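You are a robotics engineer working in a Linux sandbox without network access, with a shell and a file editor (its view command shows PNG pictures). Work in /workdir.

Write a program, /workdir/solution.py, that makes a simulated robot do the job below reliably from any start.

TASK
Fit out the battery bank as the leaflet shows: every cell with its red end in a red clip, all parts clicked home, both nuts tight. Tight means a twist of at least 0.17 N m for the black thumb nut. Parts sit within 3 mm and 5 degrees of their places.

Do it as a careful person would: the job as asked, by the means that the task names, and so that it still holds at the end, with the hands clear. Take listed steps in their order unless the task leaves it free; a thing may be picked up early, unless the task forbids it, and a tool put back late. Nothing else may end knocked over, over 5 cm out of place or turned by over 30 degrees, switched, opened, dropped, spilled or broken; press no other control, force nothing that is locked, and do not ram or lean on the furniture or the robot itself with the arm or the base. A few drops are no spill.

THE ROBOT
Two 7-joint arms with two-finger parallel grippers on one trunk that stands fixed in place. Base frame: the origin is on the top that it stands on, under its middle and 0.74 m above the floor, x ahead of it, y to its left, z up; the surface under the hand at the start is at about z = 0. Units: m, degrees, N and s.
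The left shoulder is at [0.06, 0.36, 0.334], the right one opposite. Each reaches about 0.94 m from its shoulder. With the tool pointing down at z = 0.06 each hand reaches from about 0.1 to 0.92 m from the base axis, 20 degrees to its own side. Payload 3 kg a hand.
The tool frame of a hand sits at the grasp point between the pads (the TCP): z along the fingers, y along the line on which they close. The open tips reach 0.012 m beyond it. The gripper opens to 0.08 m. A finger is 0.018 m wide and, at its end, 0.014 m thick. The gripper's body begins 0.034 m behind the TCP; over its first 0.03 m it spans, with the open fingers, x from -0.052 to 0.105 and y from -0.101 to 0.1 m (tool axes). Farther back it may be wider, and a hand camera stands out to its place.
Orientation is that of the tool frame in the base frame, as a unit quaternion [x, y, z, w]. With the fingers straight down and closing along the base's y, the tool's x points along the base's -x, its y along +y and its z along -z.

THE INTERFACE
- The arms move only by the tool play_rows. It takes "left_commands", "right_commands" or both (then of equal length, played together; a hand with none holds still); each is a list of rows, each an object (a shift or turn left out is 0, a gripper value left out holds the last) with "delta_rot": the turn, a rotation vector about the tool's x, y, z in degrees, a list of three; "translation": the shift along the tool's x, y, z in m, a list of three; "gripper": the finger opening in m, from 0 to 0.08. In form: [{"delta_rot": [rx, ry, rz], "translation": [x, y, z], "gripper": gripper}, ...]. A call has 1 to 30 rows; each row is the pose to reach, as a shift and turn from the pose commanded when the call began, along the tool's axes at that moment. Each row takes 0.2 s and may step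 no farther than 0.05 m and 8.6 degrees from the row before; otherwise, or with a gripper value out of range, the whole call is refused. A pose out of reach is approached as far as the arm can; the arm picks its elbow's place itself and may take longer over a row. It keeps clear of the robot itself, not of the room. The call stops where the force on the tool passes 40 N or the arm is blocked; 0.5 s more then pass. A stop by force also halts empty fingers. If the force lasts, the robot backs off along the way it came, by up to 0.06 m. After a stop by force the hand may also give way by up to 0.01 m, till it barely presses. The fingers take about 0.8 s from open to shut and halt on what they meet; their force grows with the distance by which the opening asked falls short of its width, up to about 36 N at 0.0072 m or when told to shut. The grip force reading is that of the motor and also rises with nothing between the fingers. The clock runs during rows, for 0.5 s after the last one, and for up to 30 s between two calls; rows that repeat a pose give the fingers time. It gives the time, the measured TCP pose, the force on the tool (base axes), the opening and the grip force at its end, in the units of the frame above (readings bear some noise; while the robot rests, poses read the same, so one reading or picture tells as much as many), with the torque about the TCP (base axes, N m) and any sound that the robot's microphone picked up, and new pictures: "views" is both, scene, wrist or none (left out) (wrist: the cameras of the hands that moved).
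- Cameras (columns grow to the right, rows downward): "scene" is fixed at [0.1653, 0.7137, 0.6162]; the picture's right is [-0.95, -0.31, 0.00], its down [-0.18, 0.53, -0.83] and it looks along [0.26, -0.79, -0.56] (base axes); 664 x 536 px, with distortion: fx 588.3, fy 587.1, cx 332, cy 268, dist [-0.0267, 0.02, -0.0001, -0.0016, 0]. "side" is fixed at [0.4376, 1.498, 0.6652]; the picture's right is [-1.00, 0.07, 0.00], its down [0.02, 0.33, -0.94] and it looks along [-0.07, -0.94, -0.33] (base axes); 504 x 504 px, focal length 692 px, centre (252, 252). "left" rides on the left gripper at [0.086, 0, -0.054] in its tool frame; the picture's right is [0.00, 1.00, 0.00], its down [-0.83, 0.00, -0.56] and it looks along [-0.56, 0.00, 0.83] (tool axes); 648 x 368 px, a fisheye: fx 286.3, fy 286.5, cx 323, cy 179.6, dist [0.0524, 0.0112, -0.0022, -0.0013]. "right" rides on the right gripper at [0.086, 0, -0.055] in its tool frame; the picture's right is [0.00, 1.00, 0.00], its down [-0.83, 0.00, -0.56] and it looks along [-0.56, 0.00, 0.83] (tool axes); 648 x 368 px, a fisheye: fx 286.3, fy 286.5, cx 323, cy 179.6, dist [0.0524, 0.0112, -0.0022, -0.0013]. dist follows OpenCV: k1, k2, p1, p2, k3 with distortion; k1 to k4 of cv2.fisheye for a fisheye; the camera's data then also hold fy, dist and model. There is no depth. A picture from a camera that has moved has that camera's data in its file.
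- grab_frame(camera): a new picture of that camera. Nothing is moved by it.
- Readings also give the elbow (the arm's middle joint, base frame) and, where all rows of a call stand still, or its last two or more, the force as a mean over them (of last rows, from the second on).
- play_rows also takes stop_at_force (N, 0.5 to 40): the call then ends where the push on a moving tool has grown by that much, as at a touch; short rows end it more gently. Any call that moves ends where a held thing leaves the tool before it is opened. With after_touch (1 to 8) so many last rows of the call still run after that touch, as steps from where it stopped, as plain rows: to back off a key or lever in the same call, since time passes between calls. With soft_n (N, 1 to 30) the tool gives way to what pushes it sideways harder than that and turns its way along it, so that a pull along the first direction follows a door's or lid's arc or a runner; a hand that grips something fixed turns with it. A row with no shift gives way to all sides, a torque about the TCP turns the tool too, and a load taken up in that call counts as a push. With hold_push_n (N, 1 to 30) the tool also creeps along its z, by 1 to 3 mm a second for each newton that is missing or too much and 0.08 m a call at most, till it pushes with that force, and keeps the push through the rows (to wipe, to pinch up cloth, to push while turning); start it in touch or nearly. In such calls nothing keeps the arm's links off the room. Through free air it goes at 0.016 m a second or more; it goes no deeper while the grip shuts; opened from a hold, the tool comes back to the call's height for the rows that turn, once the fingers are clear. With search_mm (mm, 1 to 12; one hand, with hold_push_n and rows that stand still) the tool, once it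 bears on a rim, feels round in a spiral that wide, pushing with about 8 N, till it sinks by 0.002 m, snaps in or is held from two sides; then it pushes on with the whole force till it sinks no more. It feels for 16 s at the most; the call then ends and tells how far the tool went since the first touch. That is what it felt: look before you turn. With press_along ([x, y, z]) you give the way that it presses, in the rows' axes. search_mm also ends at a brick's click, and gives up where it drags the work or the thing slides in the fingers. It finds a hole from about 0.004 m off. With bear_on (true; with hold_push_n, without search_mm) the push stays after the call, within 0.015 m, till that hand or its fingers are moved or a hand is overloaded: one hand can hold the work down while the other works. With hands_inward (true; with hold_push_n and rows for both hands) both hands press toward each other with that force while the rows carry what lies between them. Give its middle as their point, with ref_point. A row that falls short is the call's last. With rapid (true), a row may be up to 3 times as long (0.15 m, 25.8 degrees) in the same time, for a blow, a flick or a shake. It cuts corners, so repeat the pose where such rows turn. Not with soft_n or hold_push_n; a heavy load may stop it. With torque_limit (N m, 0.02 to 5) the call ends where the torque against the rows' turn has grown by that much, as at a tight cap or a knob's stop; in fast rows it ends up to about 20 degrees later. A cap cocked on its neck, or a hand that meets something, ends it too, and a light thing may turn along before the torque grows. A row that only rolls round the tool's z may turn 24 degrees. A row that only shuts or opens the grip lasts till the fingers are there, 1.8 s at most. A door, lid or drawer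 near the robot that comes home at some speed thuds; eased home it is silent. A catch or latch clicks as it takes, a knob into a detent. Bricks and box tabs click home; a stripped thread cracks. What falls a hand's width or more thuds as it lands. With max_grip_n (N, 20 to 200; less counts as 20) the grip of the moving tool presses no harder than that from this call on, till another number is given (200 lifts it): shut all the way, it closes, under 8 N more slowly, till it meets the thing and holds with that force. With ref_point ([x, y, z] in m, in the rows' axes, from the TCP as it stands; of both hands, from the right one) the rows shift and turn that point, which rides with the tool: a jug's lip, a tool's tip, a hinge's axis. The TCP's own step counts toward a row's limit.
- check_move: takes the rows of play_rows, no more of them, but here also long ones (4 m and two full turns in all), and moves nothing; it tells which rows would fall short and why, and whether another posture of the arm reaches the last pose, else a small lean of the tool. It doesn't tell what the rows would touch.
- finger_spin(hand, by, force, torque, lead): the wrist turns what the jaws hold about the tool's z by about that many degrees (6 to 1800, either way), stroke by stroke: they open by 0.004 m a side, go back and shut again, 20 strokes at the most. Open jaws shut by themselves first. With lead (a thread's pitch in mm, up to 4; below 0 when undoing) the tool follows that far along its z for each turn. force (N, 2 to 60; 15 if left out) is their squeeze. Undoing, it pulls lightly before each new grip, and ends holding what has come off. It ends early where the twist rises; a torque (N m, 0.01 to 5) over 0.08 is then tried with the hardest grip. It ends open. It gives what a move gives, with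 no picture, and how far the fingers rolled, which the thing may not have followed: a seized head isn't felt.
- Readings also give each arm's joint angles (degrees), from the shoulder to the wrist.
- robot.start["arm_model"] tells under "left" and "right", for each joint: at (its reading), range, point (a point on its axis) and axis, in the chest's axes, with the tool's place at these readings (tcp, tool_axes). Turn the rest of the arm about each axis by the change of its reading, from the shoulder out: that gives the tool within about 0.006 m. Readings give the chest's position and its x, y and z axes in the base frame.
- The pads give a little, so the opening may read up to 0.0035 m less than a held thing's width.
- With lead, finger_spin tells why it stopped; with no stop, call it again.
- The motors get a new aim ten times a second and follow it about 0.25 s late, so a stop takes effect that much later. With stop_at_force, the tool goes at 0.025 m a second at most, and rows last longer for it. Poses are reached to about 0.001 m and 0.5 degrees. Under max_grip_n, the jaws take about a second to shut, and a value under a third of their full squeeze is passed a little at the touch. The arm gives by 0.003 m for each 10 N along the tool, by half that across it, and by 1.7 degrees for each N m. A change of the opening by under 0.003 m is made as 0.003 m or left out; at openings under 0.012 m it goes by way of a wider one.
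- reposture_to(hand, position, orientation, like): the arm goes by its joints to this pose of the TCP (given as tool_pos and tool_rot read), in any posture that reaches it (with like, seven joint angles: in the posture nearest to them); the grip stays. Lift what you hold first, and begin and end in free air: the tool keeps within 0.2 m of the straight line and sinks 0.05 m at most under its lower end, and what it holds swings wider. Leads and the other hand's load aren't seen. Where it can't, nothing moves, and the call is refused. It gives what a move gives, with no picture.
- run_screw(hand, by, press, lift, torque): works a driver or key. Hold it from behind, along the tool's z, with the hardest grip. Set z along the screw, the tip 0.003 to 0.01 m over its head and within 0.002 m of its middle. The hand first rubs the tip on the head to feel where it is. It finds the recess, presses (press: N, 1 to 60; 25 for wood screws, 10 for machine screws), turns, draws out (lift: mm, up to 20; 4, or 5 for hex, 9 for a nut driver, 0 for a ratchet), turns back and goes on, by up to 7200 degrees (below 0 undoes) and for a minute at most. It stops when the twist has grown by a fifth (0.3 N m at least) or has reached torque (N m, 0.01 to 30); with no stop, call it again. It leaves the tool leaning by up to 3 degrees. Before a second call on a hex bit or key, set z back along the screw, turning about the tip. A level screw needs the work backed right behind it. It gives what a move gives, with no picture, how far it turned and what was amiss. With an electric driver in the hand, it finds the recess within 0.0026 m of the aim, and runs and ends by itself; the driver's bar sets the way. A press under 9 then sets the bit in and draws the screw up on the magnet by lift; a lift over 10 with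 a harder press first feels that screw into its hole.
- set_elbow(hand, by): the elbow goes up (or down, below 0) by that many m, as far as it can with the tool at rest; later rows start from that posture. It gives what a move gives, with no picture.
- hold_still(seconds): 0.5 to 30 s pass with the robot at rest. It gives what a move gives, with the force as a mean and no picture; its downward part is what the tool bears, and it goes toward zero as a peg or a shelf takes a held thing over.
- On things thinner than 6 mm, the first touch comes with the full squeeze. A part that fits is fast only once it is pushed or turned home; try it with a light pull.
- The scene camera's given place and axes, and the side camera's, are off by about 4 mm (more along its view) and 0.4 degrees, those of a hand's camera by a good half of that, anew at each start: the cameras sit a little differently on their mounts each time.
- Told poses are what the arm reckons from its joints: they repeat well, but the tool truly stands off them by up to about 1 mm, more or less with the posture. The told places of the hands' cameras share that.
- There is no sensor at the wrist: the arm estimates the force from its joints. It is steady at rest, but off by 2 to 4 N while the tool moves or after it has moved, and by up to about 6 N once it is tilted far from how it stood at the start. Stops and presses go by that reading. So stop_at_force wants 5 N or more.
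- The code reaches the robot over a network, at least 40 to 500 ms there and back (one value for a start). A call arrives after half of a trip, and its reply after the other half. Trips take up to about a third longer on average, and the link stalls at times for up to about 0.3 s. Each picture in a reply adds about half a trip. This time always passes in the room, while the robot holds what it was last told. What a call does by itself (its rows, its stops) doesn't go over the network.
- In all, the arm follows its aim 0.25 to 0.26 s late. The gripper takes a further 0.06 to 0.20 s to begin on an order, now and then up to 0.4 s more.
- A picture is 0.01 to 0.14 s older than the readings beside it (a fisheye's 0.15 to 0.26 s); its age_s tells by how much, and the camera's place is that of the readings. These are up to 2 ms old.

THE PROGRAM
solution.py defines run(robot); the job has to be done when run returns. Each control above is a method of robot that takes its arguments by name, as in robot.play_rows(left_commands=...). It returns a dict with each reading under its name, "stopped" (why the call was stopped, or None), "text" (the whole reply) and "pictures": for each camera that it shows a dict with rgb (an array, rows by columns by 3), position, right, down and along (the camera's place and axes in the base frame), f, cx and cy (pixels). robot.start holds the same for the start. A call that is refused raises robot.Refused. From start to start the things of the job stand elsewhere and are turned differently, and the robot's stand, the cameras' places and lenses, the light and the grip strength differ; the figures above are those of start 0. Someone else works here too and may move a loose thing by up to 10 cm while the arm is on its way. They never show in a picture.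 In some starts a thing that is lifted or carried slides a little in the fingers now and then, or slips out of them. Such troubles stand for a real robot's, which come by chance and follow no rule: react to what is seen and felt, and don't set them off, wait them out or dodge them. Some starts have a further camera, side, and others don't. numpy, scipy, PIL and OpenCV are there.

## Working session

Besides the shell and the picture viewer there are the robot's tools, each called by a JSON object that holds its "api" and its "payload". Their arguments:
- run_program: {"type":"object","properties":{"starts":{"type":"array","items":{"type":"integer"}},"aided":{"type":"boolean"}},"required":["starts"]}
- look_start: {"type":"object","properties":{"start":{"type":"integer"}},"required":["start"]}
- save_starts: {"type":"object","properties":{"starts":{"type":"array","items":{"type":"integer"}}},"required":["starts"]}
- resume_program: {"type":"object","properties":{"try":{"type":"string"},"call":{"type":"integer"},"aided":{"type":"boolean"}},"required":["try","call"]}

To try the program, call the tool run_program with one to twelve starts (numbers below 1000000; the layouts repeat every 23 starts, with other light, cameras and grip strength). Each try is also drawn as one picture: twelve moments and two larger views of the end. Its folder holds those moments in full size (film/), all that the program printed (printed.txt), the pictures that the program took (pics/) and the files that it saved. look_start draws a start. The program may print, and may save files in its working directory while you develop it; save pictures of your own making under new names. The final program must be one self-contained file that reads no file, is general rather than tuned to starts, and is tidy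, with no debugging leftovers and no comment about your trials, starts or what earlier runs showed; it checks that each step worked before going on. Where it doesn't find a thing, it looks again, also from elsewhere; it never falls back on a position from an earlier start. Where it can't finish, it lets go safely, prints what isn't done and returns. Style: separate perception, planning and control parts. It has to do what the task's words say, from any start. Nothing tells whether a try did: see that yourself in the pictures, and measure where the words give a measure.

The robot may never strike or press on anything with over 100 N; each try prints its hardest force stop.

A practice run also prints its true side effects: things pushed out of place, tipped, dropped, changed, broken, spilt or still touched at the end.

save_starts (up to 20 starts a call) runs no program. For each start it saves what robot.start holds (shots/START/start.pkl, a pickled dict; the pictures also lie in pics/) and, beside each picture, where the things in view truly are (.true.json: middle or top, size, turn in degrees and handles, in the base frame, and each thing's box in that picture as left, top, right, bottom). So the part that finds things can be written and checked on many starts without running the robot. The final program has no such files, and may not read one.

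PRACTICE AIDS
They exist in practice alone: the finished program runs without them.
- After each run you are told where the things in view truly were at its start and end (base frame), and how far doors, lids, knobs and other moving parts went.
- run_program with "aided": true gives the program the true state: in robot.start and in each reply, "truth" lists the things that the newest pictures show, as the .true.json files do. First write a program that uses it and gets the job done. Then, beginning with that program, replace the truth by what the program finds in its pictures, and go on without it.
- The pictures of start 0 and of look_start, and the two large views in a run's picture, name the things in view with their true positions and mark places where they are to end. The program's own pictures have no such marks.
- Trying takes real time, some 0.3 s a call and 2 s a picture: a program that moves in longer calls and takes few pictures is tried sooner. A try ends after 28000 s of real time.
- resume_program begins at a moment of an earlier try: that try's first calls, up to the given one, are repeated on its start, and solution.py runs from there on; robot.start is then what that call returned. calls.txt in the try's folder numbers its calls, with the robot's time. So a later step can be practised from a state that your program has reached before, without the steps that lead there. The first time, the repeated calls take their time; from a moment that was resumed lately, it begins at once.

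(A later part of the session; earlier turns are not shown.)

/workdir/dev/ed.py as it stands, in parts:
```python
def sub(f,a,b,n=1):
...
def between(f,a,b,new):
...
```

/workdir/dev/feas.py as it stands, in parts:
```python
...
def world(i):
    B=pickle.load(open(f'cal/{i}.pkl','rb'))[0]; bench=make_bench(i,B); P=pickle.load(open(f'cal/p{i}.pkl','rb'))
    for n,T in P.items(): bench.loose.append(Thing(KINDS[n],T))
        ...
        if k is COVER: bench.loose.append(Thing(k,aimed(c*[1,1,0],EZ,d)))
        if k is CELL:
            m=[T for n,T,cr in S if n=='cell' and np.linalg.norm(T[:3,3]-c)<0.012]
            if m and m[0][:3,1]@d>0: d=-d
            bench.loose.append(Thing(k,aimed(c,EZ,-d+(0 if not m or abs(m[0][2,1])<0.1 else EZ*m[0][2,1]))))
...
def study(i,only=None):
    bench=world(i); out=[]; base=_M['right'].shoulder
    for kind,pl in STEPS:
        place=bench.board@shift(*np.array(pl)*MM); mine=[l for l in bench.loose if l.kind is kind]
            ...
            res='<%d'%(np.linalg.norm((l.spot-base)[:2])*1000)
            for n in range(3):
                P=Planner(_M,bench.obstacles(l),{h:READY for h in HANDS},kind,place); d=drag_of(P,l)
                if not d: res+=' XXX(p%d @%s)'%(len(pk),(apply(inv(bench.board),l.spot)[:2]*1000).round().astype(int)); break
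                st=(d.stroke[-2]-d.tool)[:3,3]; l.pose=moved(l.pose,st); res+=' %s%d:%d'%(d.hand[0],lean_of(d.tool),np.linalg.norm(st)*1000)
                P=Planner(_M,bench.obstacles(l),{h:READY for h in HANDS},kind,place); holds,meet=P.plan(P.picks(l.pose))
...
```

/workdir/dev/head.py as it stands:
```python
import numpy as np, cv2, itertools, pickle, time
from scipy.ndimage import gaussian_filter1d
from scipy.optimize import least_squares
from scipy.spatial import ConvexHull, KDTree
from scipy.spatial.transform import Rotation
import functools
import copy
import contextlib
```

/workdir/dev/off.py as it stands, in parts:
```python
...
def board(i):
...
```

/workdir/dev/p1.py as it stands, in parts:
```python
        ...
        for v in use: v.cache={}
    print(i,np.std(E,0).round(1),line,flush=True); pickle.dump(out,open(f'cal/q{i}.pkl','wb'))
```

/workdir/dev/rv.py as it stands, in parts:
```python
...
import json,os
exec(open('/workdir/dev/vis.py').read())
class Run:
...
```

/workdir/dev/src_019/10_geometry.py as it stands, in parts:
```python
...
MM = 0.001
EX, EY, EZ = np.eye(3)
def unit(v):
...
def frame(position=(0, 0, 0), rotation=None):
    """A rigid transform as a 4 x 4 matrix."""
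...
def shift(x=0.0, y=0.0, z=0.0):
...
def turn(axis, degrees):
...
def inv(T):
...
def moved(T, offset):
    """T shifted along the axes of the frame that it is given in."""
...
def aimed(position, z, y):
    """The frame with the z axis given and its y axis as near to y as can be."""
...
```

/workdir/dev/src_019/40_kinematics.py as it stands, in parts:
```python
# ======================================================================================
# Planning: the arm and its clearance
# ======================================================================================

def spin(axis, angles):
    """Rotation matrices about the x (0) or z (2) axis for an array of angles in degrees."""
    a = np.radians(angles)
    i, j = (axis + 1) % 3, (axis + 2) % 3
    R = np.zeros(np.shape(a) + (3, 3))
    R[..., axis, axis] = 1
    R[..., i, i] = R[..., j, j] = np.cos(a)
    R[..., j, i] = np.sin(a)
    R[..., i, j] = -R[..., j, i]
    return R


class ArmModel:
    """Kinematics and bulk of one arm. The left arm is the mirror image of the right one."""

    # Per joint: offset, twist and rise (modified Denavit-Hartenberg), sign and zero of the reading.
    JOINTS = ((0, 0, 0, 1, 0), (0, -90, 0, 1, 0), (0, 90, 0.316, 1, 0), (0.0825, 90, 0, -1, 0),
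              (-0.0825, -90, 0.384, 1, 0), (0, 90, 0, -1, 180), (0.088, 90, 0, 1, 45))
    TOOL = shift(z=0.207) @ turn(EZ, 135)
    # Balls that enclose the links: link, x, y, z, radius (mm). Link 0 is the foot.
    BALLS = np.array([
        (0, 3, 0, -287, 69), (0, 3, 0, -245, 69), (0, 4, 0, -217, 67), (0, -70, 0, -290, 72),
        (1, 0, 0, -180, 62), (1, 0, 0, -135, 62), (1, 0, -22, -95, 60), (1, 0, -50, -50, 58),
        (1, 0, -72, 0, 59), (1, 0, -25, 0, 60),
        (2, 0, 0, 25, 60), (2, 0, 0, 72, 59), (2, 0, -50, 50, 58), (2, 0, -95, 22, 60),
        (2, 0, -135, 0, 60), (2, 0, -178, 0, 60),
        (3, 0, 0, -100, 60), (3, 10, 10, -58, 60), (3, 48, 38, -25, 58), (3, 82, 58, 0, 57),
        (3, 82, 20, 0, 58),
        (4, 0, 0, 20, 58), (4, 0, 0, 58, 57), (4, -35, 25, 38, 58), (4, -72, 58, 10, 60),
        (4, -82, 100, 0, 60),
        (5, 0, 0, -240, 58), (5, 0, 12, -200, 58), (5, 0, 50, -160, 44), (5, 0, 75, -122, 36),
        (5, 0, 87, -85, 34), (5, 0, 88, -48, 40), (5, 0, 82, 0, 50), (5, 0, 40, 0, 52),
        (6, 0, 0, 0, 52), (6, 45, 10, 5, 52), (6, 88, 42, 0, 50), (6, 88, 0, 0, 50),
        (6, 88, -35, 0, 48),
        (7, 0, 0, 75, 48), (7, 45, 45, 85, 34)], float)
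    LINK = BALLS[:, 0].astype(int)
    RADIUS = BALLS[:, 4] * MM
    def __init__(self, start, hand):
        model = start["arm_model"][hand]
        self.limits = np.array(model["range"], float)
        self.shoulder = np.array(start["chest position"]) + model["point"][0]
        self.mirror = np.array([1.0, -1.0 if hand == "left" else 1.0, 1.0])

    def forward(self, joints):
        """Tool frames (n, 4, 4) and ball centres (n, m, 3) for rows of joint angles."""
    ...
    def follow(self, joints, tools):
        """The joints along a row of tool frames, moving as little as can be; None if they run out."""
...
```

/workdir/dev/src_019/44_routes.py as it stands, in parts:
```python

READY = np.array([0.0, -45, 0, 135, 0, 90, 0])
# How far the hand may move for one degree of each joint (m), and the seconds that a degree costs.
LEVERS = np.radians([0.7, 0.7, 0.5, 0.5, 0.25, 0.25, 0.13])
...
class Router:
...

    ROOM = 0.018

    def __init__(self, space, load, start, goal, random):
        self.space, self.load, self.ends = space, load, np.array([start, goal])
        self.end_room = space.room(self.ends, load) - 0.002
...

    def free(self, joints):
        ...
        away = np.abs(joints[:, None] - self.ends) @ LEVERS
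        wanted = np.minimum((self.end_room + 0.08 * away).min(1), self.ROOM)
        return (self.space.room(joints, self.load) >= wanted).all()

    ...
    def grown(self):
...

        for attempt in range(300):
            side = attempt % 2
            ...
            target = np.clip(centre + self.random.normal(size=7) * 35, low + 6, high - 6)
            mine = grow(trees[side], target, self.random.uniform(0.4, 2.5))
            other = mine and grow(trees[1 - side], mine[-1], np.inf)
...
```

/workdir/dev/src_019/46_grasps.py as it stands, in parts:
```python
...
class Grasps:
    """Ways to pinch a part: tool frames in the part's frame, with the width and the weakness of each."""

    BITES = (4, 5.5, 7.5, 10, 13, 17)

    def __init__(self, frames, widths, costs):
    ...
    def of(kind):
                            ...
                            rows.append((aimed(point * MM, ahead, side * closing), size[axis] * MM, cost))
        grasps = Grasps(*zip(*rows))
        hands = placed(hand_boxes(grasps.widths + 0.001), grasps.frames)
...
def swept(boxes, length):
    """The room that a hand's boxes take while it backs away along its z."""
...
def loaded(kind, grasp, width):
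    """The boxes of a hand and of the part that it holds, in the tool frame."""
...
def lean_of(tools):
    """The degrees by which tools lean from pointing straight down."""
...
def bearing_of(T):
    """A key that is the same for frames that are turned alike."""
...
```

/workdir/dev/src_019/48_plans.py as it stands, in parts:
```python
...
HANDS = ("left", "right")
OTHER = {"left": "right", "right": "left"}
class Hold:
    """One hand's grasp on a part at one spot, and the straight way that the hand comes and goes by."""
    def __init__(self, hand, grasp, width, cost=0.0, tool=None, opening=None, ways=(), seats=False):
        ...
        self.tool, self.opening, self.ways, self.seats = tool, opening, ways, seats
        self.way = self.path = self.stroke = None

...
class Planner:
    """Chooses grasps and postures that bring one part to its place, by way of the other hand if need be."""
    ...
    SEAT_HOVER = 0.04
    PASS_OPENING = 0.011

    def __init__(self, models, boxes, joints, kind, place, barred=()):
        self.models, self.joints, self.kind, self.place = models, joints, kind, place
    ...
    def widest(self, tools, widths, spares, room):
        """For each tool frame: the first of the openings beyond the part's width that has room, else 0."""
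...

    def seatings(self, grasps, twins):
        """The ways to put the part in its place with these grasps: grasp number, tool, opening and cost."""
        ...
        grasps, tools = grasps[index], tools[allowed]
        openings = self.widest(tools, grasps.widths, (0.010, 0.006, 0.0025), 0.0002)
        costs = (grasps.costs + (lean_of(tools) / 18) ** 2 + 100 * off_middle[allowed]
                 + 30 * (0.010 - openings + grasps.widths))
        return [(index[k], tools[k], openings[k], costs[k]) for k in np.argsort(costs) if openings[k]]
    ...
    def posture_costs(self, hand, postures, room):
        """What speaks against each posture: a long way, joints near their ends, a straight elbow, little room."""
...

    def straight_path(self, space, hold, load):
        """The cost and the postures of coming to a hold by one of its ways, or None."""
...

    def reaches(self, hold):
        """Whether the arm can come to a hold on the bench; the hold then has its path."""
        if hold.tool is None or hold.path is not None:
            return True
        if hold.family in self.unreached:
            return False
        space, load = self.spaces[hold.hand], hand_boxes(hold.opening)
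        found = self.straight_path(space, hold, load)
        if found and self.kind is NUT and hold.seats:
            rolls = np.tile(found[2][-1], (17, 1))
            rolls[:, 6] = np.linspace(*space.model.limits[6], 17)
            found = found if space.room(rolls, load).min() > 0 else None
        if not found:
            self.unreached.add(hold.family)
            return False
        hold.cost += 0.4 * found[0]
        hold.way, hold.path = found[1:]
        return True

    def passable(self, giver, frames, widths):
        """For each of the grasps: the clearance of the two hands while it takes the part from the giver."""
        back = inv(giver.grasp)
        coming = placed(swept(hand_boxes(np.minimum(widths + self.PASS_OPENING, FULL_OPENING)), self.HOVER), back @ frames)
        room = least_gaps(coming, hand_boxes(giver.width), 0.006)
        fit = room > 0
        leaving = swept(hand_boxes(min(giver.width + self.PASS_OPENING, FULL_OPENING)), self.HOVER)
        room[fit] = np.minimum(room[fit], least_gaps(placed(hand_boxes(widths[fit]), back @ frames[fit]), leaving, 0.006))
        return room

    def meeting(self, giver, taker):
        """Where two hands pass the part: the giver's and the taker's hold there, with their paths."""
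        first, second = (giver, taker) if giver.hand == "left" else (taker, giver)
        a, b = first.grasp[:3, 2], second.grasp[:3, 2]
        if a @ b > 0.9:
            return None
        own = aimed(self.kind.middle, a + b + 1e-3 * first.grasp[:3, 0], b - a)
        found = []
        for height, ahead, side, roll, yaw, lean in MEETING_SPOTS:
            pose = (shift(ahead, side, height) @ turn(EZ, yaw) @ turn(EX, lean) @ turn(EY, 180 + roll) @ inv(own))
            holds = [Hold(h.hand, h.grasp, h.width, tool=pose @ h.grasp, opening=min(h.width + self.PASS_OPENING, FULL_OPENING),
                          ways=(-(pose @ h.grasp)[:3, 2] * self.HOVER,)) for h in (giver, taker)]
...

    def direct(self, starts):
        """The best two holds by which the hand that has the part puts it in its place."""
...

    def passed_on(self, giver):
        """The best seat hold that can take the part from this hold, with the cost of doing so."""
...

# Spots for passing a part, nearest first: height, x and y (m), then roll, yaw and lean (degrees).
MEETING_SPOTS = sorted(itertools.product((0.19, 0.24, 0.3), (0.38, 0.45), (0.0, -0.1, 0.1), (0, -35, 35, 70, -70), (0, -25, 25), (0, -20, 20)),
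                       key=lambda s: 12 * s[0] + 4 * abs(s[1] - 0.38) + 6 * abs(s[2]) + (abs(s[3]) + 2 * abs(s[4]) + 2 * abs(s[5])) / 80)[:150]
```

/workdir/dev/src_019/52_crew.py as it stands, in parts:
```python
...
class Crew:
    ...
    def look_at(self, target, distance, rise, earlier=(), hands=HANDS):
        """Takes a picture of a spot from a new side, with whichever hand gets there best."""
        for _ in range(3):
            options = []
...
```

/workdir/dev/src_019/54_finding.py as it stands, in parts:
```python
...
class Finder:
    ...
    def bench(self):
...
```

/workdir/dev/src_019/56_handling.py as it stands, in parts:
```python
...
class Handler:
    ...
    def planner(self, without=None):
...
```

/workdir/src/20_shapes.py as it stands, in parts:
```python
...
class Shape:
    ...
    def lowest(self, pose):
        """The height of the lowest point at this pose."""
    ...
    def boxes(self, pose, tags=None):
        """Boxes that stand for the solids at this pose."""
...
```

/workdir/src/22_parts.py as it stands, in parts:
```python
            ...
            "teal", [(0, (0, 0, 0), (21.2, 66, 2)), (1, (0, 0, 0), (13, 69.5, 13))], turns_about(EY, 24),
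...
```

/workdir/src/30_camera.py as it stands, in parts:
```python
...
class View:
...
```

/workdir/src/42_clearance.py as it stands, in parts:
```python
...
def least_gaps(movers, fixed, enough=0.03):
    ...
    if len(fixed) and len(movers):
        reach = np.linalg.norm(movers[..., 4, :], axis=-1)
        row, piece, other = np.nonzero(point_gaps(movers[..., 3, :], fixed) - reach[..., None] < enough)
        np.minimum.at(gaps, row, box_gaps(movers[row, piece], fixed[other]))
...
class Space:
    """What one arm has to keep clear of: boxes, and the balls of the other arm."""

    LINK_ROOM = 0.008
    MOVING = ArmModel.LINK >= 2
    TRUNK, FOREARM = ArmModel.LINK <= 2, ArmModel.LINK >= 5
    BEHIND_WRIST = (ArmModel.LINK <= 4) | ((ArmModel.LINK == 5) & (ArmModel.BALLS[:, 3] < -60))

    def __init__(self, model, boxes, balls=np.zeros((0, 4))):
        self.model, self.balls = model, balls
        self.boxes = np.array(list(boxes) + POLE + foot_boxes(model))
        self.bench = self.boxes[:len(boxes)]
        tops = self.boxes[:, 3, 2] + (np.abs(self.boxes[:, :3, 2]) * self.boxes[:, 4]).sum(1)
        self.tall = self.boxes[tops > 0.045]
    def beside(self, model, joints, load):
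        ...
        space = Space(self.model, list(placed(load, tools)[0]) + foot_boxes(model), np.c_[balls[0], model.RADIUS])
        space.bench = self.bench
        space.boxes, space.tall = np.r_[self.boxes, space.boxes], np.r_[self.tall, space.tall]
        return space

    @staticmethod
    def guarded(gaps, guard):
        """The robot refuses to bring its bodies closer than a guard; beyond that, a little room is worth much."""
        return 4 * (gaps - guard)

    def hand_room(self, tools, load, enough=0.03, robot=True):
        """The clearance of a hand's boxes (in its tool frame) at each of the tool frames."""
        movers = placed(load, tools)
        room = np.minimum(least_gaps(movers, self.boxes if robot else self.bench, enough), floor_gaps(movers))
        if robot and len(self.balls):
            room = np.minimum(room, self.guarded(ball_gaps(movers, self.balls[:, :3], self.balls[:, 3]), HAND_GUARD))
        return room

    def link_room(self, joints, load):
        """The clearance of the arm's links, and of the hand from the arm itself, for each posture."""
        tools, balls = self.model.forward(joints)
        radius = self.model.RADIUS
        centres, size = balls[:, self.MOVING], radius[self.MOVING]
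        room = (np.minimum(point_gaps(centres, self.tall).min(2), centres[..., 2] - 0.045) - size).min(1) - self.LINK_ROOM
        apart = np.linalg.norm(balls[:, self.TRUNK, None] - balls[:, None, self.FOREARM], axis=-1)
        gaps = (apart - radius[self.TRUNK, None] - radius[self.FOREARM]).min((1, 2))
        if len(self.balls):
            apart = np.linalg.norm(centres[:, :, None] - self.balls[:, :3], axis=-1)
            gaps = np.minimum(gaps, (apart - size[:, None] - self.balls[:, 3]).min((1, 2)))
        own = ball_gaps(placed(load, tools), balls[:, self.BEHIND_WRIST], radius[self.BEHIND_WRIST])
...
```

```bash
cd /workdir; cat > /tmp/e3.py <<'E'
import sys; sys.path.insert(0,'/workdir/dev')
from ed import *
sub('40_kinematics.py','''        self.limits = np.array(model["range"], float)
''','''        self.limits = np.array(model["range"], float)
        self.limits[5, 0] = max(self.limits[5, 0], self.WRIST_FOLD)
''')
sub('40_kinematics.py','''    TOOL = shift(z=0.207) @ turn(EZ, 135)
''','''    TOOL = shift(z=0.207) @ turn(EZ, 135)
    # The sixth joint's reading at which the hand's flange comes too near the forearm.
    WRIST_FOLD = -13
''')
sub('42_clearance.py','''        reach = np.linalg.norm(movers[..., 4, :], axis=-1)
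        row,''','''        reach, middle = np.linalg.norm(movers[..., 4, :], axis=-1), movers[..., 3, :].mean((0, 1))
        fixed = fixed[point_gaps(middle, fixed) < (np.linalg.norm(movers[..., 3, :] - middle, axis=-1) + reach).max() + enough]
        row,''')
sub('42_clearance.py','''        self.bench = self.boxes[:len(boxes)]
''','')
sub('42_clearance.py','''        space.bench = self.bench
''','')
between('42_clearance.py','    def hand_room(','    def link_room','''    def hand_room(self, tools, load, enough=0.03):
        """The clearance of a hand's boxes (in its tool frame) at each of the tool frames."""
        movers = placed(load, tools)
        room = np.minimum(least_gaps(movers, self.boxes, enough), floor_gaps(movers))
        return np.minimum(room, self.guarded(ball_gaps(movers, self.balls[:, :3], self.balls[:, 3]), HAND_GUARD))

''')
sub('42_clearance.py','''        self.model, self.balls = model, balls
''','''        self.model = model
        self.balls = np.r_[np.c_[model.forward(READY)[1][0], model.RADIUS][self.COLUMN], balls]
        self.other_balls = balls
''')
sub('42_clearance.py','''    MOVING = ArmModel.LINK >= 2
''','''    MOVING = ArmModel.LINK >= 2
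    COLUMN = (ArmModel.LINK <= 1) & (ArmModel.BALLS[:, 3] < -100)
''')
sub('42_clearance.py','''        if len(self.balls):
            apart = np.linalg.norm(centres[:, :, None] - self.balls[:, :3], axis=-1)
            gaps = np.minimum(gaps, (apart - size[:, None] - self.balls[:, 3]).min((1, 2)))''','''        if len(self.other_balls):
            apart = np.linalg.norm(centres[:, :, None] - self.other_balls[:, :3], axis=-1)
            gaps = np.minimum(gaps, (apart - size[:, None] - self.other_balls[:, 3]).min((1, 2)))''')
sub('42_clearance.py','"""What one arm has to keep clear of: boxes, and the balls of the other arm."""','"""What one arm has to keep clear of: boxes, its own column and the balls of the other arm."""')
sub('44_routes.py','READY = np.array([0.0, -45, 0, 135, 0, 90, 0])\n','')
sub('40_kinematics.py','''class ArmModel:''','''# The posture in which an idle arm waits.
READY = np.array([0.0, -45, 0, 135, 0, 90, 0])


class ArmModel:''')
sub('44_routes.py','''    ROOM = 0.018

    def __init__(self, space, load, start, goal, random):
        self.space, self.load, self.ends = space, load, np.array([start, goal])''','''    def __init__(self, space, load, start, goal, room, random):
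        self.space, self.load, self.ends, self.room = space, load, np.array([start, goal]), room''')
sub('44_routes.py','self.ROOM','self.room',0)
sub('44_routes.py','self.random.uniform(0.4, 2.5))','np.exp(self.random.uniform(-1.6, 1)))')
sub('44_routes.py','range(300)','range(400)')
# grasps
between('46_grasps.py','    @staticmethod','        grasps = Grasps(*zip','''    @staticmethod
    @functools.cache
    def of(kind):
        rows = []
        for pinch in (*kind.pinches, *kind.makeshift):
            axis, middle, size = pinch
            half, closing = np.array(size) / 2, np.eye(3)[axis]
            makeshift = any(pinch is other for other in kind.makeshift)
            for angle, side, aside in itertools.product(range(0, 360, 15), (1, -1), Grasps.ASIDES):
                ahead = turn(closing, angle)[:3, :3] @ np.roll(closing, 1)
                across = np.cross(closing, ahead)
                if abs(aside) > max(np.abs(across) @ half - 7, 0):
                    continue
                ends = (np.array([-half, half]) - aside * across) / np.where(np.abs(ahead) < 1e-9, 1e-9, ahead)
                enter, leave = ends.min(0).max(), ends.max(0).min()
                for bite in Grasps.BITES:
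                    if enter < leave and bite <= leave - enter + 7:
                        point = middle + aside * across + (enter + bite - FINGER_REACH / MM) * ahead
                        ideal = min(13, leave - enter + 3)
                        cost = abs(aside) / 12 + 0.12 * abs(bite - ideal) + 0.45 * max(min(7, ideal) - bite, 0) + 2 * makeshift
                        rows.append((aimed(point * MM, ahead, side * closing), size[axis] * MM, cost))
''')
sub('46_grasps.py','''    BITES = (4, 5.5, 7.5, 10, 13, 17)
''','''    # How far the fingertips reach over the faces, and how far beside their middle (mm).
    BITES = (4, 5.5, 7.5, 10, 13, 17)
    ASIDES = (0, -3, 3, -6, 6, -13, 13, -22, 22)
''')
# plans
sub('48_plans.py','self.way = self.path = self.stroke = None','self.way = self.path = self.room = None')
between('48_plans.py','    def __init__(self, models, boxes','    def seatings','''    # The clearance wanted between two hands that pass a part, and the least that will do.
    PASS_ROOMS = (0.0035, 0.002)

    def __init__(self, models, boxes, joints, kind, place, barred=()):
        self.models, self.boxes, self.joints, self.kind, self.place = models, np.array(boxes), joints, kind, place
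        self.alone = {hand: Space(models[hand], boxes) for hand in HANDS}
        self.spaces = {hand: self.alone[hand].beside(models[OTHER[hand]], READY, hand_boxes(FULL_OPENING))
                       for hand in HANDS}
        self.grasps = Grasps.of(kind)
        self.unreached, self.barred = set(barred), barred

    def openings(self, tools, widths, spares, least, wanted):
        """For each tool frame: the best opening beyond the part's width (0 if none has the least room), and its cost."""
        openings, costs = np.zeros(len(tools)), np.full(len(tools), np.inf)
        for spare in spares:
            narrow = 60 * (spares[0] - np.minimum(spare, FULL_OPENING - widths))
            todo = np.flatnonzero((costs > narrow) & (widths + spares[-1] <= FULL_OPENING))
            wide = np.minimum(widths[todo] + spare, FULL_OPENING)
            room = least_gaps(placed(hand_boxes(wide), tools[todo]), self.boxes, 0.004)
            cost = np.where(room > least, narrow[todo] + 400 * np.maximum(wanted - room, 0), np.inf)
            better = cost < costs[todo]
            openings[todo[better]], costs[todo[better]] = wide[better], cost[better]
        return openings, costs

    def picks(self, pose):
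        """The holds on a part that lies at this pose, best first."""
        tools = pose @ self.grasps.frames
        keep = (lean_of(tools) < 66) & (np.abs(tools[:, 2, 1]) < 0.6)
        keep[keep] = floor_gaps(placed(hand_boxes(self.grasps.widths[keep]), tools[keep])) > 0.0008
        grasps, tools = self.grasps[keep], tools[keep]
        openings, tight = self.openings(tools, grasps.widths, (0.016, 0.010, 0.0065, 0.004), 0.0008, 0.003)
        costs = grasps.costs + (lean_of(tools) / 35) ** 2 + 4 * np.abs(tools[:, 2, 1]) + tight
        return [Hold(hand, grasps.frames[k], grasps.widths[k], costs[k], tools[k], openings[k],
                     (EZ * self.HOVER, unit(EZ * 0.5 - tools[k, :3, 2]) * self.HOVER))
                for k in np.argsort(costs) if openings[k] for hand in HANDS]

''')
sub('48_plans.py','''    PASS_OPENING = 0.011

''','''    PASS_OPENING = 0.011
''')
sub('48_plans.py','''        openings = self.widest(tools, grasps.widths, (0.010, 0.006, 0.0025), 0.0002)
        costs = (grasps.costs + (lean_of(tools) / 18) ** 2 + 100 * off_middle[allowed]
                 + 30 * (0.010 - openings + grasps.widths))''','''        openings, tight = self.openings(tools, grasps.widths, (0.010, 0.006, 0.0025), 0.0002, 0)
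        costs = grasps.costs + (lean_of(tools) / 18) ** 2 + 100 * off_middle[allowed] + tight / 2''')
between('48_plans.py','    def straight_path(','    def reaches','''    def path_along(self, space, joints, tools, load):
        """The postures by which an arm follows a row of tool frames from a posture, if it has room to."""
        path = space.model.follow(joints, tools)
        return path if path is not None and path[:, 3].min() > 36 and space.link_room(path, load).min() > 0 else None

    def find_path(self, space, hold):
        """Gives a hold the way and the postures by which the arm comes to it; returns their cost, or None."""
        load = hand_boxes(hold.opening)
        rows = [(way, np.array([moved(hold.tool, way * share) for share in np.linspace(0, 1, 5)])) for way in hold.ways]
        postures = space.model.postures(hold.tool, 1.5, 5)
        postures = postures[postures[:, 3] > 40]
        rows = [(way, tools) for way, tools in rows if len(postures) and space.hand_room(tools, load, 0.002).min() >= 0]
        if not rows:
            return None
        postures = postures[np.argsort(self.posture_costs(hold.hand, postures, 1))]
        postures = postures[np.unique(np.geomspace(1, len(postures), 40).round().astype(int)) - 1]
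        room = space.link_room(postures, load)
        costs = self.posture_costs(hold.hand, postures, room)
        for (way, tools), k in itertools.product(rows, [k for k in np.argsort(costs) if room[k] > 0.002][:7:3]):
            path = self.path_along(space, postures[k], tools, load)
            if path is not None:
                hold.way, hold.path = way, path[::-1]
                return costs[k]
        return None

''')
between('48_plans.py','    def reaches','    def direct','''    def reaches(self, hold):
        """Whether the arm can come to a hold on the bench; the hold then has its path."""
        if hold.tool is None or hold.path is not None:
            return True
        if hold.family in self.unreached:
            return False
        space = self.spaces[hold.hand]
        cost = self.find_path(space, hold)
        if cost is not None and self.kind is NUT and hold.seats:
            rolls = np.tile(hold.path[-1], (17, 1))
            rolls[:, 6] = np.linspace(*space.model.limits[6], 17)
            if space.room(rolls, hand_boxes(hold.opening)).min() <= 0:
                cost = hold.path = None
        if cost is None:
            self.unreached.add(hold.family)
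            return False
        hold.cost += 0.4 * cost
        return True

    def passable(self, giver, frames, widths):
        """For each of the grasps: the clearance of the two hands while it takes the part from the giver."""
        frames = inv(giver.grasp) @ frames
        coming = placed(swept(hand_boxes(np.minimum(widths + self.PASS_OPENING, FULL_OPENING)), self.HOVER), frames)
        room = least_gaps(coming, hand_boxes(giver.width), 0.006)
        fit = room > 0
        leaving = swept(hand_boxes(min(giver.width + self.PASS_OPENING, FULL_OPENING)), self.HOVER)
        room[fit] = np.minimum(room[fit], least_gaps(placed(hand_boxes(widths[fit]), frames[fit]), leaving, 0.006))
        for k in np.flatnonzero(fit) if self.barred else ():
            room[k] *= bearing_of(frames[k]) not in self.barred
        return room

    def in_air(self, hold, pose):
        """A hand's grasp on a part that is held out at this pose, as a hold that is come to from behind."""
        tool = pose @ hold.grasp
        return Hold(hold.hand, hold.grasp, hold.width, 0, tool, min(hold.width + self.PASS_OPENING, FULL_OPENING),
                    (-tool[:3, 2] * self.HOVER,))

    def find_path_beside(self, taking, joints):
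        """Finds the taker's path while the giver stands in this posture."""
        return self.find_path(self.alone[taking.hand].beside(self.models[OTHER[taking.hand]], joints, np.zeros((0, 5, 3))), taking)

    def meeting(self, giver, taker):
        """Where two hands pass the part: the giver's and the taker's hold there, with their paths."""
        first, second = (giver, taker) if giver.hand == "left" else (taker, giver)
        a, b = first.grasp[:3, 2], second.grasp[:3, 2]
        if a @ b > 0.9:
            return None
        own = inv(aimed(self.kind.middle, a + b + 1e-3 * first.grasp[:3, 0], b - a))
        found = []
        for height, ahead, side, roll, yaw, lean in MEETING_SPOTS:
            pose = shift(ahead, side + 0.4 * self.place[1, 3], height) @ turn(EZ, yaw) @ turn(EX, lean) @ turn(EY, 180 + roll) @ own
            holds = giving, taking = self.in_air(giver, pose), self.in_air(taker, pose)
            if any(h.family in self.barred or self.alone[h.hand].hand_room(h.tool[None], loaded(self.kind, h.grasp, h.opening))[0] < 0.025
                   for h in holds):
                continue
            giving.cost = self.find_path(self.spaces[giver.hand], giving)
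            taking.cost = giving.cost and self.find_path_beside(taking, giving.path[-1])
            if taking.cost:
                taking.room = self.passable(giver, taker.grasp[None], np.array([taker.width]))[0]
                found.append(holds)
                if len(found) == 3:
                    break
        return min(found, key=lambda holds: holds[0].cost + holds[1].cost, default=None)

    def taking_anew(self, giver, taking, pose):
        """The taker's hold now that the part is seen to be at this pose in the giver's hand; None if it no longer fits."""
        room = self.passable(giver, taking.grasp[None], np.array([taking.width]))[0]
        hold = self.in_air(taking, pose)
        if room > min(self.PASS_ROOMS[0], taking.room) - 0.0008 and self.find_path_beside(hold, self.joints[giver.hand]):
            return hold
        return None

''')
between('48_plans.py','    def passed_on','# Spots for passing','''    def passed_on(self, giver, least):
        """The best seat hold that can take the part from this hold, with the cost of doing so."""
        seats = [s for s in self.seat_holds if s.hand != giver.hand and s.family not in self.unreached]
        frames = (self.kind.twins[:, None] @ np.reshape([s.grasp for s in seats], (-1, 4, 4))).reshape(-1, 4, 4)
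        seats = seats * len(self.kind.twins)
        room = self.passable(giver, frames, np.array([s.width for s in seats]))
        costs = np.array([s.cost for s in seats]) + 300 * (0.006 - room)
        for k in np.argsort(costs):
            if room[k] > least and self.reaches(seats[k]):
                seat = copy.copy(seats[k])
                seat.grasp = frames[k]
                return costs[k], seat
        return None

    def chains(self, starts, middles, least):
        """Chains with one pass from hand to hand, or with two over one of the middle grasps; best first."""
        found, tried = [], 0
        for start in starts:
            if tried > (8 if middles else 40) or (found and start.cost > min(found, key=lambda c: c[0])[0] - 1.5):
                break
            inserter = start.hand if middles else OTHER[start.hand]
            if not any(s.hand == inserter and self.reaches(s) for s in self.seat_holds) or not self.reaches(start):
                continue
            tried += 1
            routes = [(start.cost, [start])]
            if middles:
                room = self.passable(start, middles.frames, middles.widths)
                costs = middles.costs + 300 * (0.006 - room)
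                best = {bearing_of(middles.frames[k]): k for k in np.argsort(-costs) if room[k] > least}
                routes = [(start.cost + costs[k], [start, Hold(OTHER[start.hand], middles.frames[k], middles.widths[k])])
                          for k in sorted(best.values(), key=costs.__getitem__)[:14]]
            for cost, holds in routes:
                last = self.passed_on(holds[-1], least)
                if last:
                    found.append((cost + last[0], holds + [last[1]]))
            if middles and len(found) > 3:
                break
        return [holds for _, holds in sorted(found, key=lambda c: c[0])]

    def plan(self, starts):
        """The holds from one of these on to the part's place, and the first meeting of the hands, if any."""
        holds = self.direct(starts) if starts else None
        if holds:
            return holds, None
        for least, middles in itertools.product(self.PASS_ROOMS, (None, self.grasps[self.grasps.costs < 1.3])):
            for holds in self.chains(starts, middles, least)[:8]:
                meeting = self.meeting(holds[0], holds[1])
                if meeting:
                    return holds, meeting
        return None, None


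''')
open('/workdir/src/48_tips.py','w').write('''

# ======================================================================================
# Planning: drawing a part into the open with a fingertip, and setting a part down
# ======================================================================================

@functools.cache
def fingertip_frames():
    """Tool frames that have the lowest part of a fingertip at the origin, and the hand's opening at each."""
    stances = [(0, 0, 0.0)] + [(lean, toward, opening) for lean in (12, 24, 36, 48)
                               for toward in (np.arange(0, 360, 90) + [[0], [22], [68]]).ravel()
                               for opening in ((0.0, FULL_OPENING) if toward % 90 else (0.0,))]
    frames = []
    for (lean, toward, opening), yaw in itertools.product(stances, range(0, 360, 15)):
        T = turn(EZ, yaw) @ turn(EY, 180) @ turn(turn(EZ, toward)[:3, 0], lean)
        frames.append((T @ frame(np.r_[np.sign(T[2, :2].round(6)) * (0.009, 0.014 + opening / 2), -FINGER_REACH]), opening))
    return tuple(map(np.array, zip(*frames)))


def top_of(thing):
    """The point of a part's upper side that lies over its middle."""
    over = thing.spot + EZ * 0.1
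    return over - EZ * ray_depths(over, -EZ[None], np.array(thing.boxes(["body"])), np.zeros((0, 4))).min()


def touches_on(planner, thing, count=30):
    """Holds that set a fingertip on top of a part, best first."""
    frames, openings = fingertip_frames()
    tools, found = frame(top_of(thing)) @ frames, []
    room = np.array([planner.spaces[hand].hand_room(tools, hand_boxes(openings), 0.005) for hand in HANDS])
    costs = lean_of(tools) / 15 + 1.5 * (openings > 0) + 400 * (0.005 - room)
    for side, k in zip(*np.unravel_index(np.argsort(costs, axis=None, kind="stable"), costs.shape)):
        hold = Hold(HANDS[side], None, 0.0, costs[side, k], tools[k], openings[k],
                    (EZ * planner.HOVER, unit(EZ - tools[k, :3, 2]) * planner.HOVER))
        if room[side, k] > 0.001 and hold.family not in planner.barred:
            cost = planner.find_path(planner.spaces[hold.hand], hold)
            if cost:
                hold.cost += 0.4 * cost
                found.append(hold)
                if len(found) == count:
                    break
    return sorted(found, key=lambda hold: hold.cost)


def can_stroke(planner, hold, stroke):
    """Whether the arm has room to make a level stroke from a hold and to lift off."""
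    shifts = np.r_[np.linspace(0 * stroke, stroke, int(np.linalg.norm(stroke) / 0.012) + 2), [stroke + hold.way]]
    tools = np.array([moved(hold.tool, offset) for offset in shifts])
    space, load = planner.spaces[hold.hand], hand_boxes(hold.opening)
    return space.hand_room(tools, load, 0.002).min() > 0.001 and planner.path_along(space, hold.path[-1], tools, load) is not None


def crampedness(planner, boxes, frames, hands=HANDS):
    """For a part's boxes carried by each frame: its gap to other things, and how badly the hands get at it there."""
    movers = placed(boxes, frames)
    spots = movers[:, 0, 3]
    gaps = least_gaps(movers, np.r_[planner.alone["left"].boxes, foot_boxes(planner.models["right"])])
    tall = point_gaps(spots * [1, 1, 0] + EZ * 0.07, planner.alone["right"].tall).min(1)
    away = {hand: np.linalg.norm((spots - model.shoulder)[:, :2], axis=1) for hand, model in planner.models.items()}
    near, far = np.min(list(away.values()), 0), np.min([away[hand] for hand in hands], 0)
    return gaps, (3 * np.maximum(1 - gaps / 0.026, 0) + 4 * np.maximum(1 - tall / 0.12, 0)
                  + 12 * np.maximum(1 - near / 0.31, 0) + 12 * np.maximum(far / 0.68 - 1, 0))


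def drag_of(planner, thing):
    """A hold and a stroke that draw a part over the bench toward where it can be grasped; None if there are no such."""
    lengths = np.r_[0, 3, 7, 12:220:8] * MM
    bearings = np.radians(np.arange(0, 360, 5))
    strokes = np.c_[np.cos(bearings), np.sin(bearings), 0 * bearings][:, None] * lengths[:, None]
    frames = np.array([frame(stroke) for stroke in strokes.reshape(-1, 3)])
    gaps, cramped = (v.reshape(strokes.shape[:2]) for v in crampedness(planner, np.array(thing.boxes(["body"])), frames))
    free = np.logical_and.accumulate(gaps > min(gaps[0, 0], 0.003) - 0.0015, 1) & (cramped < cramped[0, 0] - 0.3)
    if thing.kind is CELL:
        free &= np.abs(unit(strokes) @ thing.pose[:3, 1]) > 0.93
    touches = touches_on(planner, thing) if free.any() else []
    tried, found = [], []
    for stroke in strokes[free][np.argsort((cramped + lengths / 0.15)[free])]:
        if len(tried) == 40 or len(found) == 5:
            break
        if all(np.linalg.norm(stroke - other) > 0.2 * np.linalg.norm(stroke) for other in tried):
            tried.append(stroke)
            hold = next((hold for hold in touches if can_stroke(planner, hold, stroke)), None)
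            if hold:
                found.append((hold, stroke))
                trial = copy.copy(planner)
                trial.unreached = set()
                if trial.plan(trial.picks(moved(thing.pose, stroke)))[0]:
                    return found[-1]
    return found[0] if found else None


def rest_for(planner, held, random):
    """A hold at which the hand, pointing down, sets what it has on an open part of the bench."""
    down = turn(EY, 180)
    height = max(-planner.kind.shape.lowest(down @ inv(held.grasp)), FINGER_REACH + 0.0015)
    spots = np.c_[random.uniform((0.05, -0.7), (0.65, 0.4), (1500, 2)), np.full(1500, height)]
    tools = np.array([frame(spot) @ turn(EZ, 15 * random.integers(24)) @ down for spot in spots])
    gaps, cramped = crampedness(planner, np.array(planner.kind.shape.boxes(inv(held.grasp))), tools, [held.hand])
    for k in np.argsort(cramped + 9 * (gaps < 0.004))[:120]:
        hold = Hold(held.hand, held.grasp, held.width, 0, tools[k], min(held.width + 0.012, FULL_OPENING), (EZ * 0.07,))
        if gaps[k] > 0.004 and hold.family not in planner.barred and planner.find_path(planner.spaces[held.hand], hold):
            return hold
    return None
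''')
sub('/workdir/dev/feas.py',"cal/p{i}.pkl","cal/q{i}.pkl")
sub('/workdir/dev/feas.py',"st=(d.stroke[-2]-d.tool)[:3,3]; l.pose=moved(l.pose,st); res+=' %s%d:%d'%(d.hand[0],lean_of(d.tool),","d,st=d; l.pose=moved(l.pose,st); res+=' %s%d%s:%d'%(d.hand[0],lean_of(d.tool).round(),'o' if d.opening else '',")
sub('/workdir/dev/feas.py',"    for kind,pl in STEPS:","    for n,(kind,pl) in enumerate(STEPS):\n        if only and n not in only: bench.loose=[x for x in bench.loose if x is not next((l for l in bench.loose if l.kind is kind),None)]; bench.seated.append(Thing(kind,bench.board@shift(*np.array(pl)*MM))); continue")
sub('/workdir/dev/feas.py',"for n in range(3):","for _ in range(3):")
sub('/workdir/dev/feas.py',"if k is CELL:\n","if k is CELL:\n            c[2]=0.0176 if c[2]>0.015 else 0.0106\n")
E
python /tmp/e3.py; grep -n "ROOM\|Router(" src/5*.py; cd dev; export OMP_NUM_THREADS=1 OPENBLAS_NUM_THREADS=1; (timeout 560 python feas.py 0 1 2 3 4 5 > f_a.txt 2>&1) & timeout 560 python feas.py 12 13 16 17 18 21 22 > f_b.txt 2>&1; wait; cat f_a.txt f_b.txt
```

```text
src/52_crew.py:30:            router = Router(space, arm.load, arm.joints, goal, self.random)
0 chm:lrl30/0 yef:lrl15/0 grf:lrl15/0 isl:rlr7/0[9]
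1 isl:<147 r48o:132>
2 cec:<468 r0:28 XXX(p612 @[188 185])>[13] nun:<531 XXX(p316 @[ 211 -356])>[10] pur:rlr14/0 chm:rlr15/29 yef:<305 r0:212> grf:<348 r0:92> orf:<160 r36:148>[6]
3 nun:NONE blr:rlr0/0 pur:rlr14/0 vom:rlr0/15 grf:<115 XXX(p70 @[-194  -87])> blf:rlr0/30 isl:rlr7/30
4 cec:<372 l36:20> blr:<139 r48:179> chm:rlr0/29[7] yef:<131 XXX(p2 @[-150 -112])>
5 nun:lrl15/0 pur:rl0/15[7] grf:<305 r36:67>[10] blf:<368 r0:11>[10]
12 yef:lrl15/0 orf:<114 XXX(p100 @[-247 -421])> blf:<231 r12:84>[6] isl:<445 r0:44>[14]
13 blr:<212 r24:124>[11] orf:<157 r36:140> blf:lrl0/0
16 orf:<119 XXX(p98 @[-189 -384])> blf:rlr15/0
17 cec:r15/14[45] cec:r15/15[21] cec:r0/0[45] nun:rlr15/0 blr:rlr0/0 pur:<154 r48:204> vom:rlr14/0 yef:<524 XXX(p0 @[ 147 -213])> grf:<456 XXX(p100 @[-188 -359])> orf:<567 XXX(p100 @[-108 -452])> blf:rlr0/30 isl:<634 XXX(p108 @[  41 -458])>[10]
18 yef:<131 l24o:115> orf:<462 r0:92>[7]
21 blr:rlr0/0 pur:rlr0/0 yef:<125 XXX(p82 @[-195 -102])> grf:<481 r0:20> isl:rlr37/29
22 blr:<151 r48:76>[5] grf:<123 XXX(p100 @[-287 -188])> blf:<224 r12:92>[8] isl:rlr7/0[5]
```

```bash
cd /workdir/dev; export OMP_NUM_THREADS=1 OPENBLAS_NUM_THREADS=1; cat > z3.py <<'E'
from feas import *
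from feas import _M
def setup(i,name,idx=0):
    bench=world(i)
    for kind,pl in STEPS:
        place=bench.board@shift(*np.array(pl)*MM)
        if kind.name.startswith(name): break
        bench.loose=[x for x in bench.loose if x is not next((l for l in bench.loose if l.kind is kind),None)]; bench.seated.append(Thing(kind,place))
    l=sorted([l for l in bench.loose if l.kind is kind],key=lambda l:-l.spot[0])[idx]
    return bench,l,Planner(_M,bench.obstacles(l),{h:READY for h in HANDS},kind,place)
if __name__=='__main__':
  for a in sys.argv[1:]:
    i,n=a.split(':'); bench,l,P=setup(int(i),n)
    fr,op=fingertip_frames(); tools=frame(top_of(l))@fr
    for h in HANDS:
        sp=P.spaces[h]; room=sp.hand_room(tools,hand_boxes(op),0.005); ok=np.flatnonzero(room>0.001); ik=0; best=(-9,None)
        for k in ok:
            q=sp.model.postures(tools[k],2,5); q=q[q[:,3]>40]
            if len(q):
                ik+=1; r=sp.link_room(q,hand_boxes(op[k])); r0=P.alone[h].link_room(q,hand_boxes(op[k])).max()
                if r.max()>best[0]: best=(r.max(),r0,lean_of(tools[k]).round(),op[k],q[r.argmax()].round())
        print(a,h,'hand ok',len(ok),'leans',np.unique(lean_of(tools[ok]).round()),'ik',ik,best)
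E
python z3.py 3:green 4:yellow 12:orange 16:orange 21:yellow 22:green
```

```text
3:green left hand ok 0 leans [] ik 0 (-9, None)
3:green right hand ok 0 leans [] ik 0 (-9, None)
4:yellow left hand ok 0 leans [] ik 0 (-9, None)
4:yellow right hand ok 0 leans [] ik 0 (-9, None)
12:orange left hand ok 0 leans [] ik 0 (-9, None)
12:orange right hand ok 0 leans [] ik 0 (-9, None)
16:orange left hand ok 0 leans [] ik 0 (-9, None)
16:orange right hand ok 0 leans [] ik 0 (-9, None)
21:yellow left hand ok 0 leans [] ik 0 (-9, None)
21:yellow right hand ok 0 leans [] ik 0 (-9, None)
22:green left hand ok 0 leans [] ik 0 (-9, None)
22:green right hand ok 0 leans [] ik 0 (-9, None)
```

```bash
cd /workdir; ls runs | tail -8; grep -l check_move dev/*.py; grep -h -i "short" runs/018*/printed.txt | cut -c1-330 | head -5; sed -n 1,60p dev/r5.py | cut -c1-200; cat dev/xb.sh
```

```text
016_start6
017_start16
018_start14
018_start9
019_start0
019_start14
019_start20
019_start5
dev/e4.py
right hand would fall short: row 8, 9, 10, 11, 12, 13, 14, 15, 16, 17, 18, 19, 20, 21, 22, 23, 24, 25, 26, 27, 28, 29, 30 (row 8: the arm would meet the robot's body; short by 0.006 m and 1.0 degrees; no clear posture reaches the last pose from here)
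right hand would fall short: row 9, 10, 11, 12, 13, 14, 15, 16, 17, 18, 19, 20, 21, 22, 23, 24, 25, 26, 27, 28, 29, 30 (row 9: the arm would meet the robot's body; short by 0.005 m and 0.0 degrees; no clear posture reaches the last pose from here)
right hand would fall short: row 6, 7, 8, 9, 10, 11, 12, 13, 14, 15, 16, 17, 18, 19, 20, 21, 22, 23, 24, 25, 26, 27, 28, 29, 30 (row 6: the arm would meet the robot's body; short by 0.005 m and 1.0 degrees; no clear posture reaches the last pose from here)
right hand would fall short: row 2, 3, 4, 5, 6, 7, 8, 9, 10, 11, 12, 13, 14, 15, 16, 17, 18, 19, 20, 21, 22, 23, 24, 25, 26, 27, 28, 29, 30 (row 2: the arm would meet the robot's body; short by 0.004 m and 0.0 degrees; no clear posture reaches the last pose from here)
right hand would fall short: row 3, 4, 5, 6, 7, 8, 9, 10, 11, 12, 13, 14, 15, 16, 17, 18, 19, 20, 21, 22, 23, 24, 25, 26, 27, 28, 29, 30 (row 3: the arm would meet the robot's body; short by 0.007 m and 1.0 degrees; no clear posture reaches the last pose from here)
from ld import *
from ld import _M
D=pickle.load(open('cal/self2.pkl','rb')); R=ArmModel.RADIUS; L=ArmModel.LINK
rows=[]
for hand,q,qo,w,short,deg,k in D:
    T,b=_M[hand].forward(q); qr=q if hand=='right' else qo; br=_M['right'].forward(qr)[1][0]
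    A=np.linalg.norm(br[(L>=1)&(L<=2)][3:,None]-b[0][(L>=5)&(L<=6)],axis=-1)-R[(L>=1)&(L<=2)][3:,None]-R[(L>=5)&(L<=6)]
    if A.min()+short<0.032: continue
    rows.append((hand=='left',moved(T[0],-_M['right'].shoulder*[1,1,0]),qr[0],w,short))
T=np.array([r[1] for r in rows]); q1=np.array([r[2] for r in rows]); short=np.array([r[4] for r in rows])*1000; left=np.array([r[0] for r in rows]); print(len(T),left.sum())
T[:,:3,3]*=1000
# base balls: link0 (x,y,z,r), link1 (in its frame, z above the bench)
B0=np.array([(0,0,49,68),(0,0,84,63),(0,0,119,60),(-60,0,44,72),(-30,45,30,50),(-30,-45,30,50)],float)
B1=np.array([(0,0,159,60),(0,0,199,60),(0,-22,239,60),(0,-50,284,58)],float)
BX=np.array([(0,0,-47,25,101,13),(0,0,-80,32,101,25),(-41,0,-65,11,20,23),(92,0,-62,20,18,20),(0,53,-11,10,13,23),(0,-53,-11,10,13,23)],float)
HB=np.array([(0,0,-132,48),(0,-64,-122,34),(0,0,-207,50)],float)
p0=np.r_[B0.ravel(),B1.ravel(),BX.ravel(),HB.ravel()]
def unp(p):
    a=np.split(p,np.cumsum([B0.size,B1.size,BX.size])); return a[0].reshape(-1,4),a[1].reshape(-1,4),a[2].reshape(-1,6),a[3].reshape(-1,4)
S=spin(2,q1)
def G(p):
    b0,b1,bx,hb=unp(p)
    C=np.concatenate([np.broadcast_to(b0[:,:3],(len(T),)+b0[:,:3].shape),np.einsum('nij,mj->nmi',S,b1[:,:3])],1); r=np.r_[b0[:,3],b1[:,3]]
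    C=np.einsum('nji,nmj->nmi',T[:,:3,:3],C-T[:,None,:3,3])
    g=np.linalg.norm(np.maximum(np.abs(C[:,:,None]-bx[:,:3])-bx[:,3:],0),axis=-1)
    h=np.linalg.norm(C[:,:,None]-hb[:,:3],axis=-1)-hb[:,3]
    return np.concatenate([g,h],2)-r[:,None]
def res(p): return G(p).min((1,2))+short-30
print('before',np.percentile(res(p0),[1,10,50,90,99]))
f=least_squares(lambda p:np.r_[res(p),(p-p0)/8],p0,loss='soft_l1',f_scale=1.5,max_nfev=60)
print('after',np.percentile(res(f.x),[1,10,50,90,99]),res(f.x)[left].std(),res(f.x)[~left].std())
g=G(f.x).reshape(len(T),-1).argmin(1); n=G(f.x).shape[2]
for a in unp(f.x): print(a.round())
print(np.bincount(g//n,minlength=10),np.bincount(g%n))
print(apply(inv(_M['right'].forward(READY)[0][0]),_M['right'].forward(READY)[1][0][-2:]),apply(inv(_M['left'].forward(READY)[0][0]),_M['left'].forward(READY)[1][0][-2:]))
#!/bin/bash
cd /workdir; cat dev/head.py src/[1-8]*.py $1 > solution.py
```

```bash
cd /workdir/dev; export OMP_NUM_THREADS=1 OPENBLAS_NUM_THREADS=1; python r5.py; cut -c1-220 e4.py
```

```text
593 197
before [-17.5701  -7.7146   1.1476  10.9787  14.9643]
after [-4.2018 -1.2034 -0.0036  1.1541  3.4685] 1.6220189159919536 1.158104612901086
[[  7.   6.  47.  62.]
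 [  5.   7.  92.  65.]
 [  8.   6. 117.  62.]
 [-60.  -0.  44.  72.]
 [-30.  43.  30.  48.]
 [-33. -38.  25.  40.]]
[[ -5.  -3. 150.  62.]
 [ 19.  -3. 219.  57.]
 [  0. -22. 239.  60.]
 [ -0. -50. 284.  58.]]
[[ -1.  -0. -51.  17. 101.  18.]
 [ -1.   0. -68.  23.  97.  19.]
 [-42.  -0. -62.  12.  17.  26.]
 [ 89.  -0. -59.  17.  17.   4.]
 [  0.  46. -10.  15.  10.  24.]
 [  1. -47.  -8.  10.   9.  26.]]
[[   1.    0. -132.   47.]
 [  -3.  -62. -120.   29.]
 [   2.   -0. -208.   48.]]
[ 50  92 342   0   0   2  79  28   0   0] [180  88 130 114  38  35   0   7   1]
[[ 0.      0.     -0.132 ]
 [ 0.     -0.0636 -0.122 ]] [[ 0.      0.     -0.132 ]
 [ 0.      0.0636 -0.122 ]]

def run(robot):
    crew=Crew(robot); crew.bench=Bench(shift(0.3427,-0.448),crew.feet); rnd=np.random.default_rng(int(robot.start['left_tool_pos'][1]*1e4)%1000+1); out=[]
    for a in crew.arms.values(): crew.park(a)
    base=crew.models['right'].shoulder*[1,1,0]
    for hand,count in (('right',26),('left',14)):
        arm=crew.arms[hand]; crew.park(crew.other(arm)); n=0
        while n<count:
            b=np.radians(rnd.uniform(-80,100)); d=np.array([np.cos(b),np.sin(b),0])
            T=frame(base+d*rnd.uniform(0.13,0.22)+EZ*rnd.uniform(0.06,0.1))@turn(np.cross(EZ,d)+rnd.normal(size=3)*[0.5,0.5,0],rnd.uniform(0,45))@turn(EZ,rnd.uniform(0,360))@turn(EY,180)
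            P=arm.model.postures(T,3,10)
            if not len(P): continue
            P=P[crew.space(arm).room(P,arm.load)>0.02]
            if not len(P): continue
            q=P[rnd.integers(len(P))]
            try: crew.travel(arm,q)
            except Trouble as e: out.append(('refused',hand,q,crew.other(arm).joints)); n+=0.5; continue
            n+=1; out.append(('took',hand,q,crew.other(arm).joints))
            for _ in range(14):
                b2=b+rnd.normal()*0.35; G=frame(base+np.array([np.cos(b2),np.sin(b2),0])*rnd.uniform(0.04,0.09)+EZ*rnd.uniform(0.0,0.03),arm.pose[:3,:3])@twist(np.r_[0,0,0,rnd.normal(size=3)*0.15])
                st=untwist(inv(arm.pose)@G); steps=[st*(k+1)/30 for k in range(30)]
                r=robot.check_move(**{hand+'_commands':[{"translation": as_list(s[:3]), "delta_rot": as_list(np.degrees(s[3:]))} for s in steps]})
                out.append(('check',hand,arm.joints,crew.other(arm).joints,arm.pose,st,arm.width,r['text']))
            pickle.dump(out,open('out.pkl','wb'))
    for o in out[:12:3]: print(o[-1])
```

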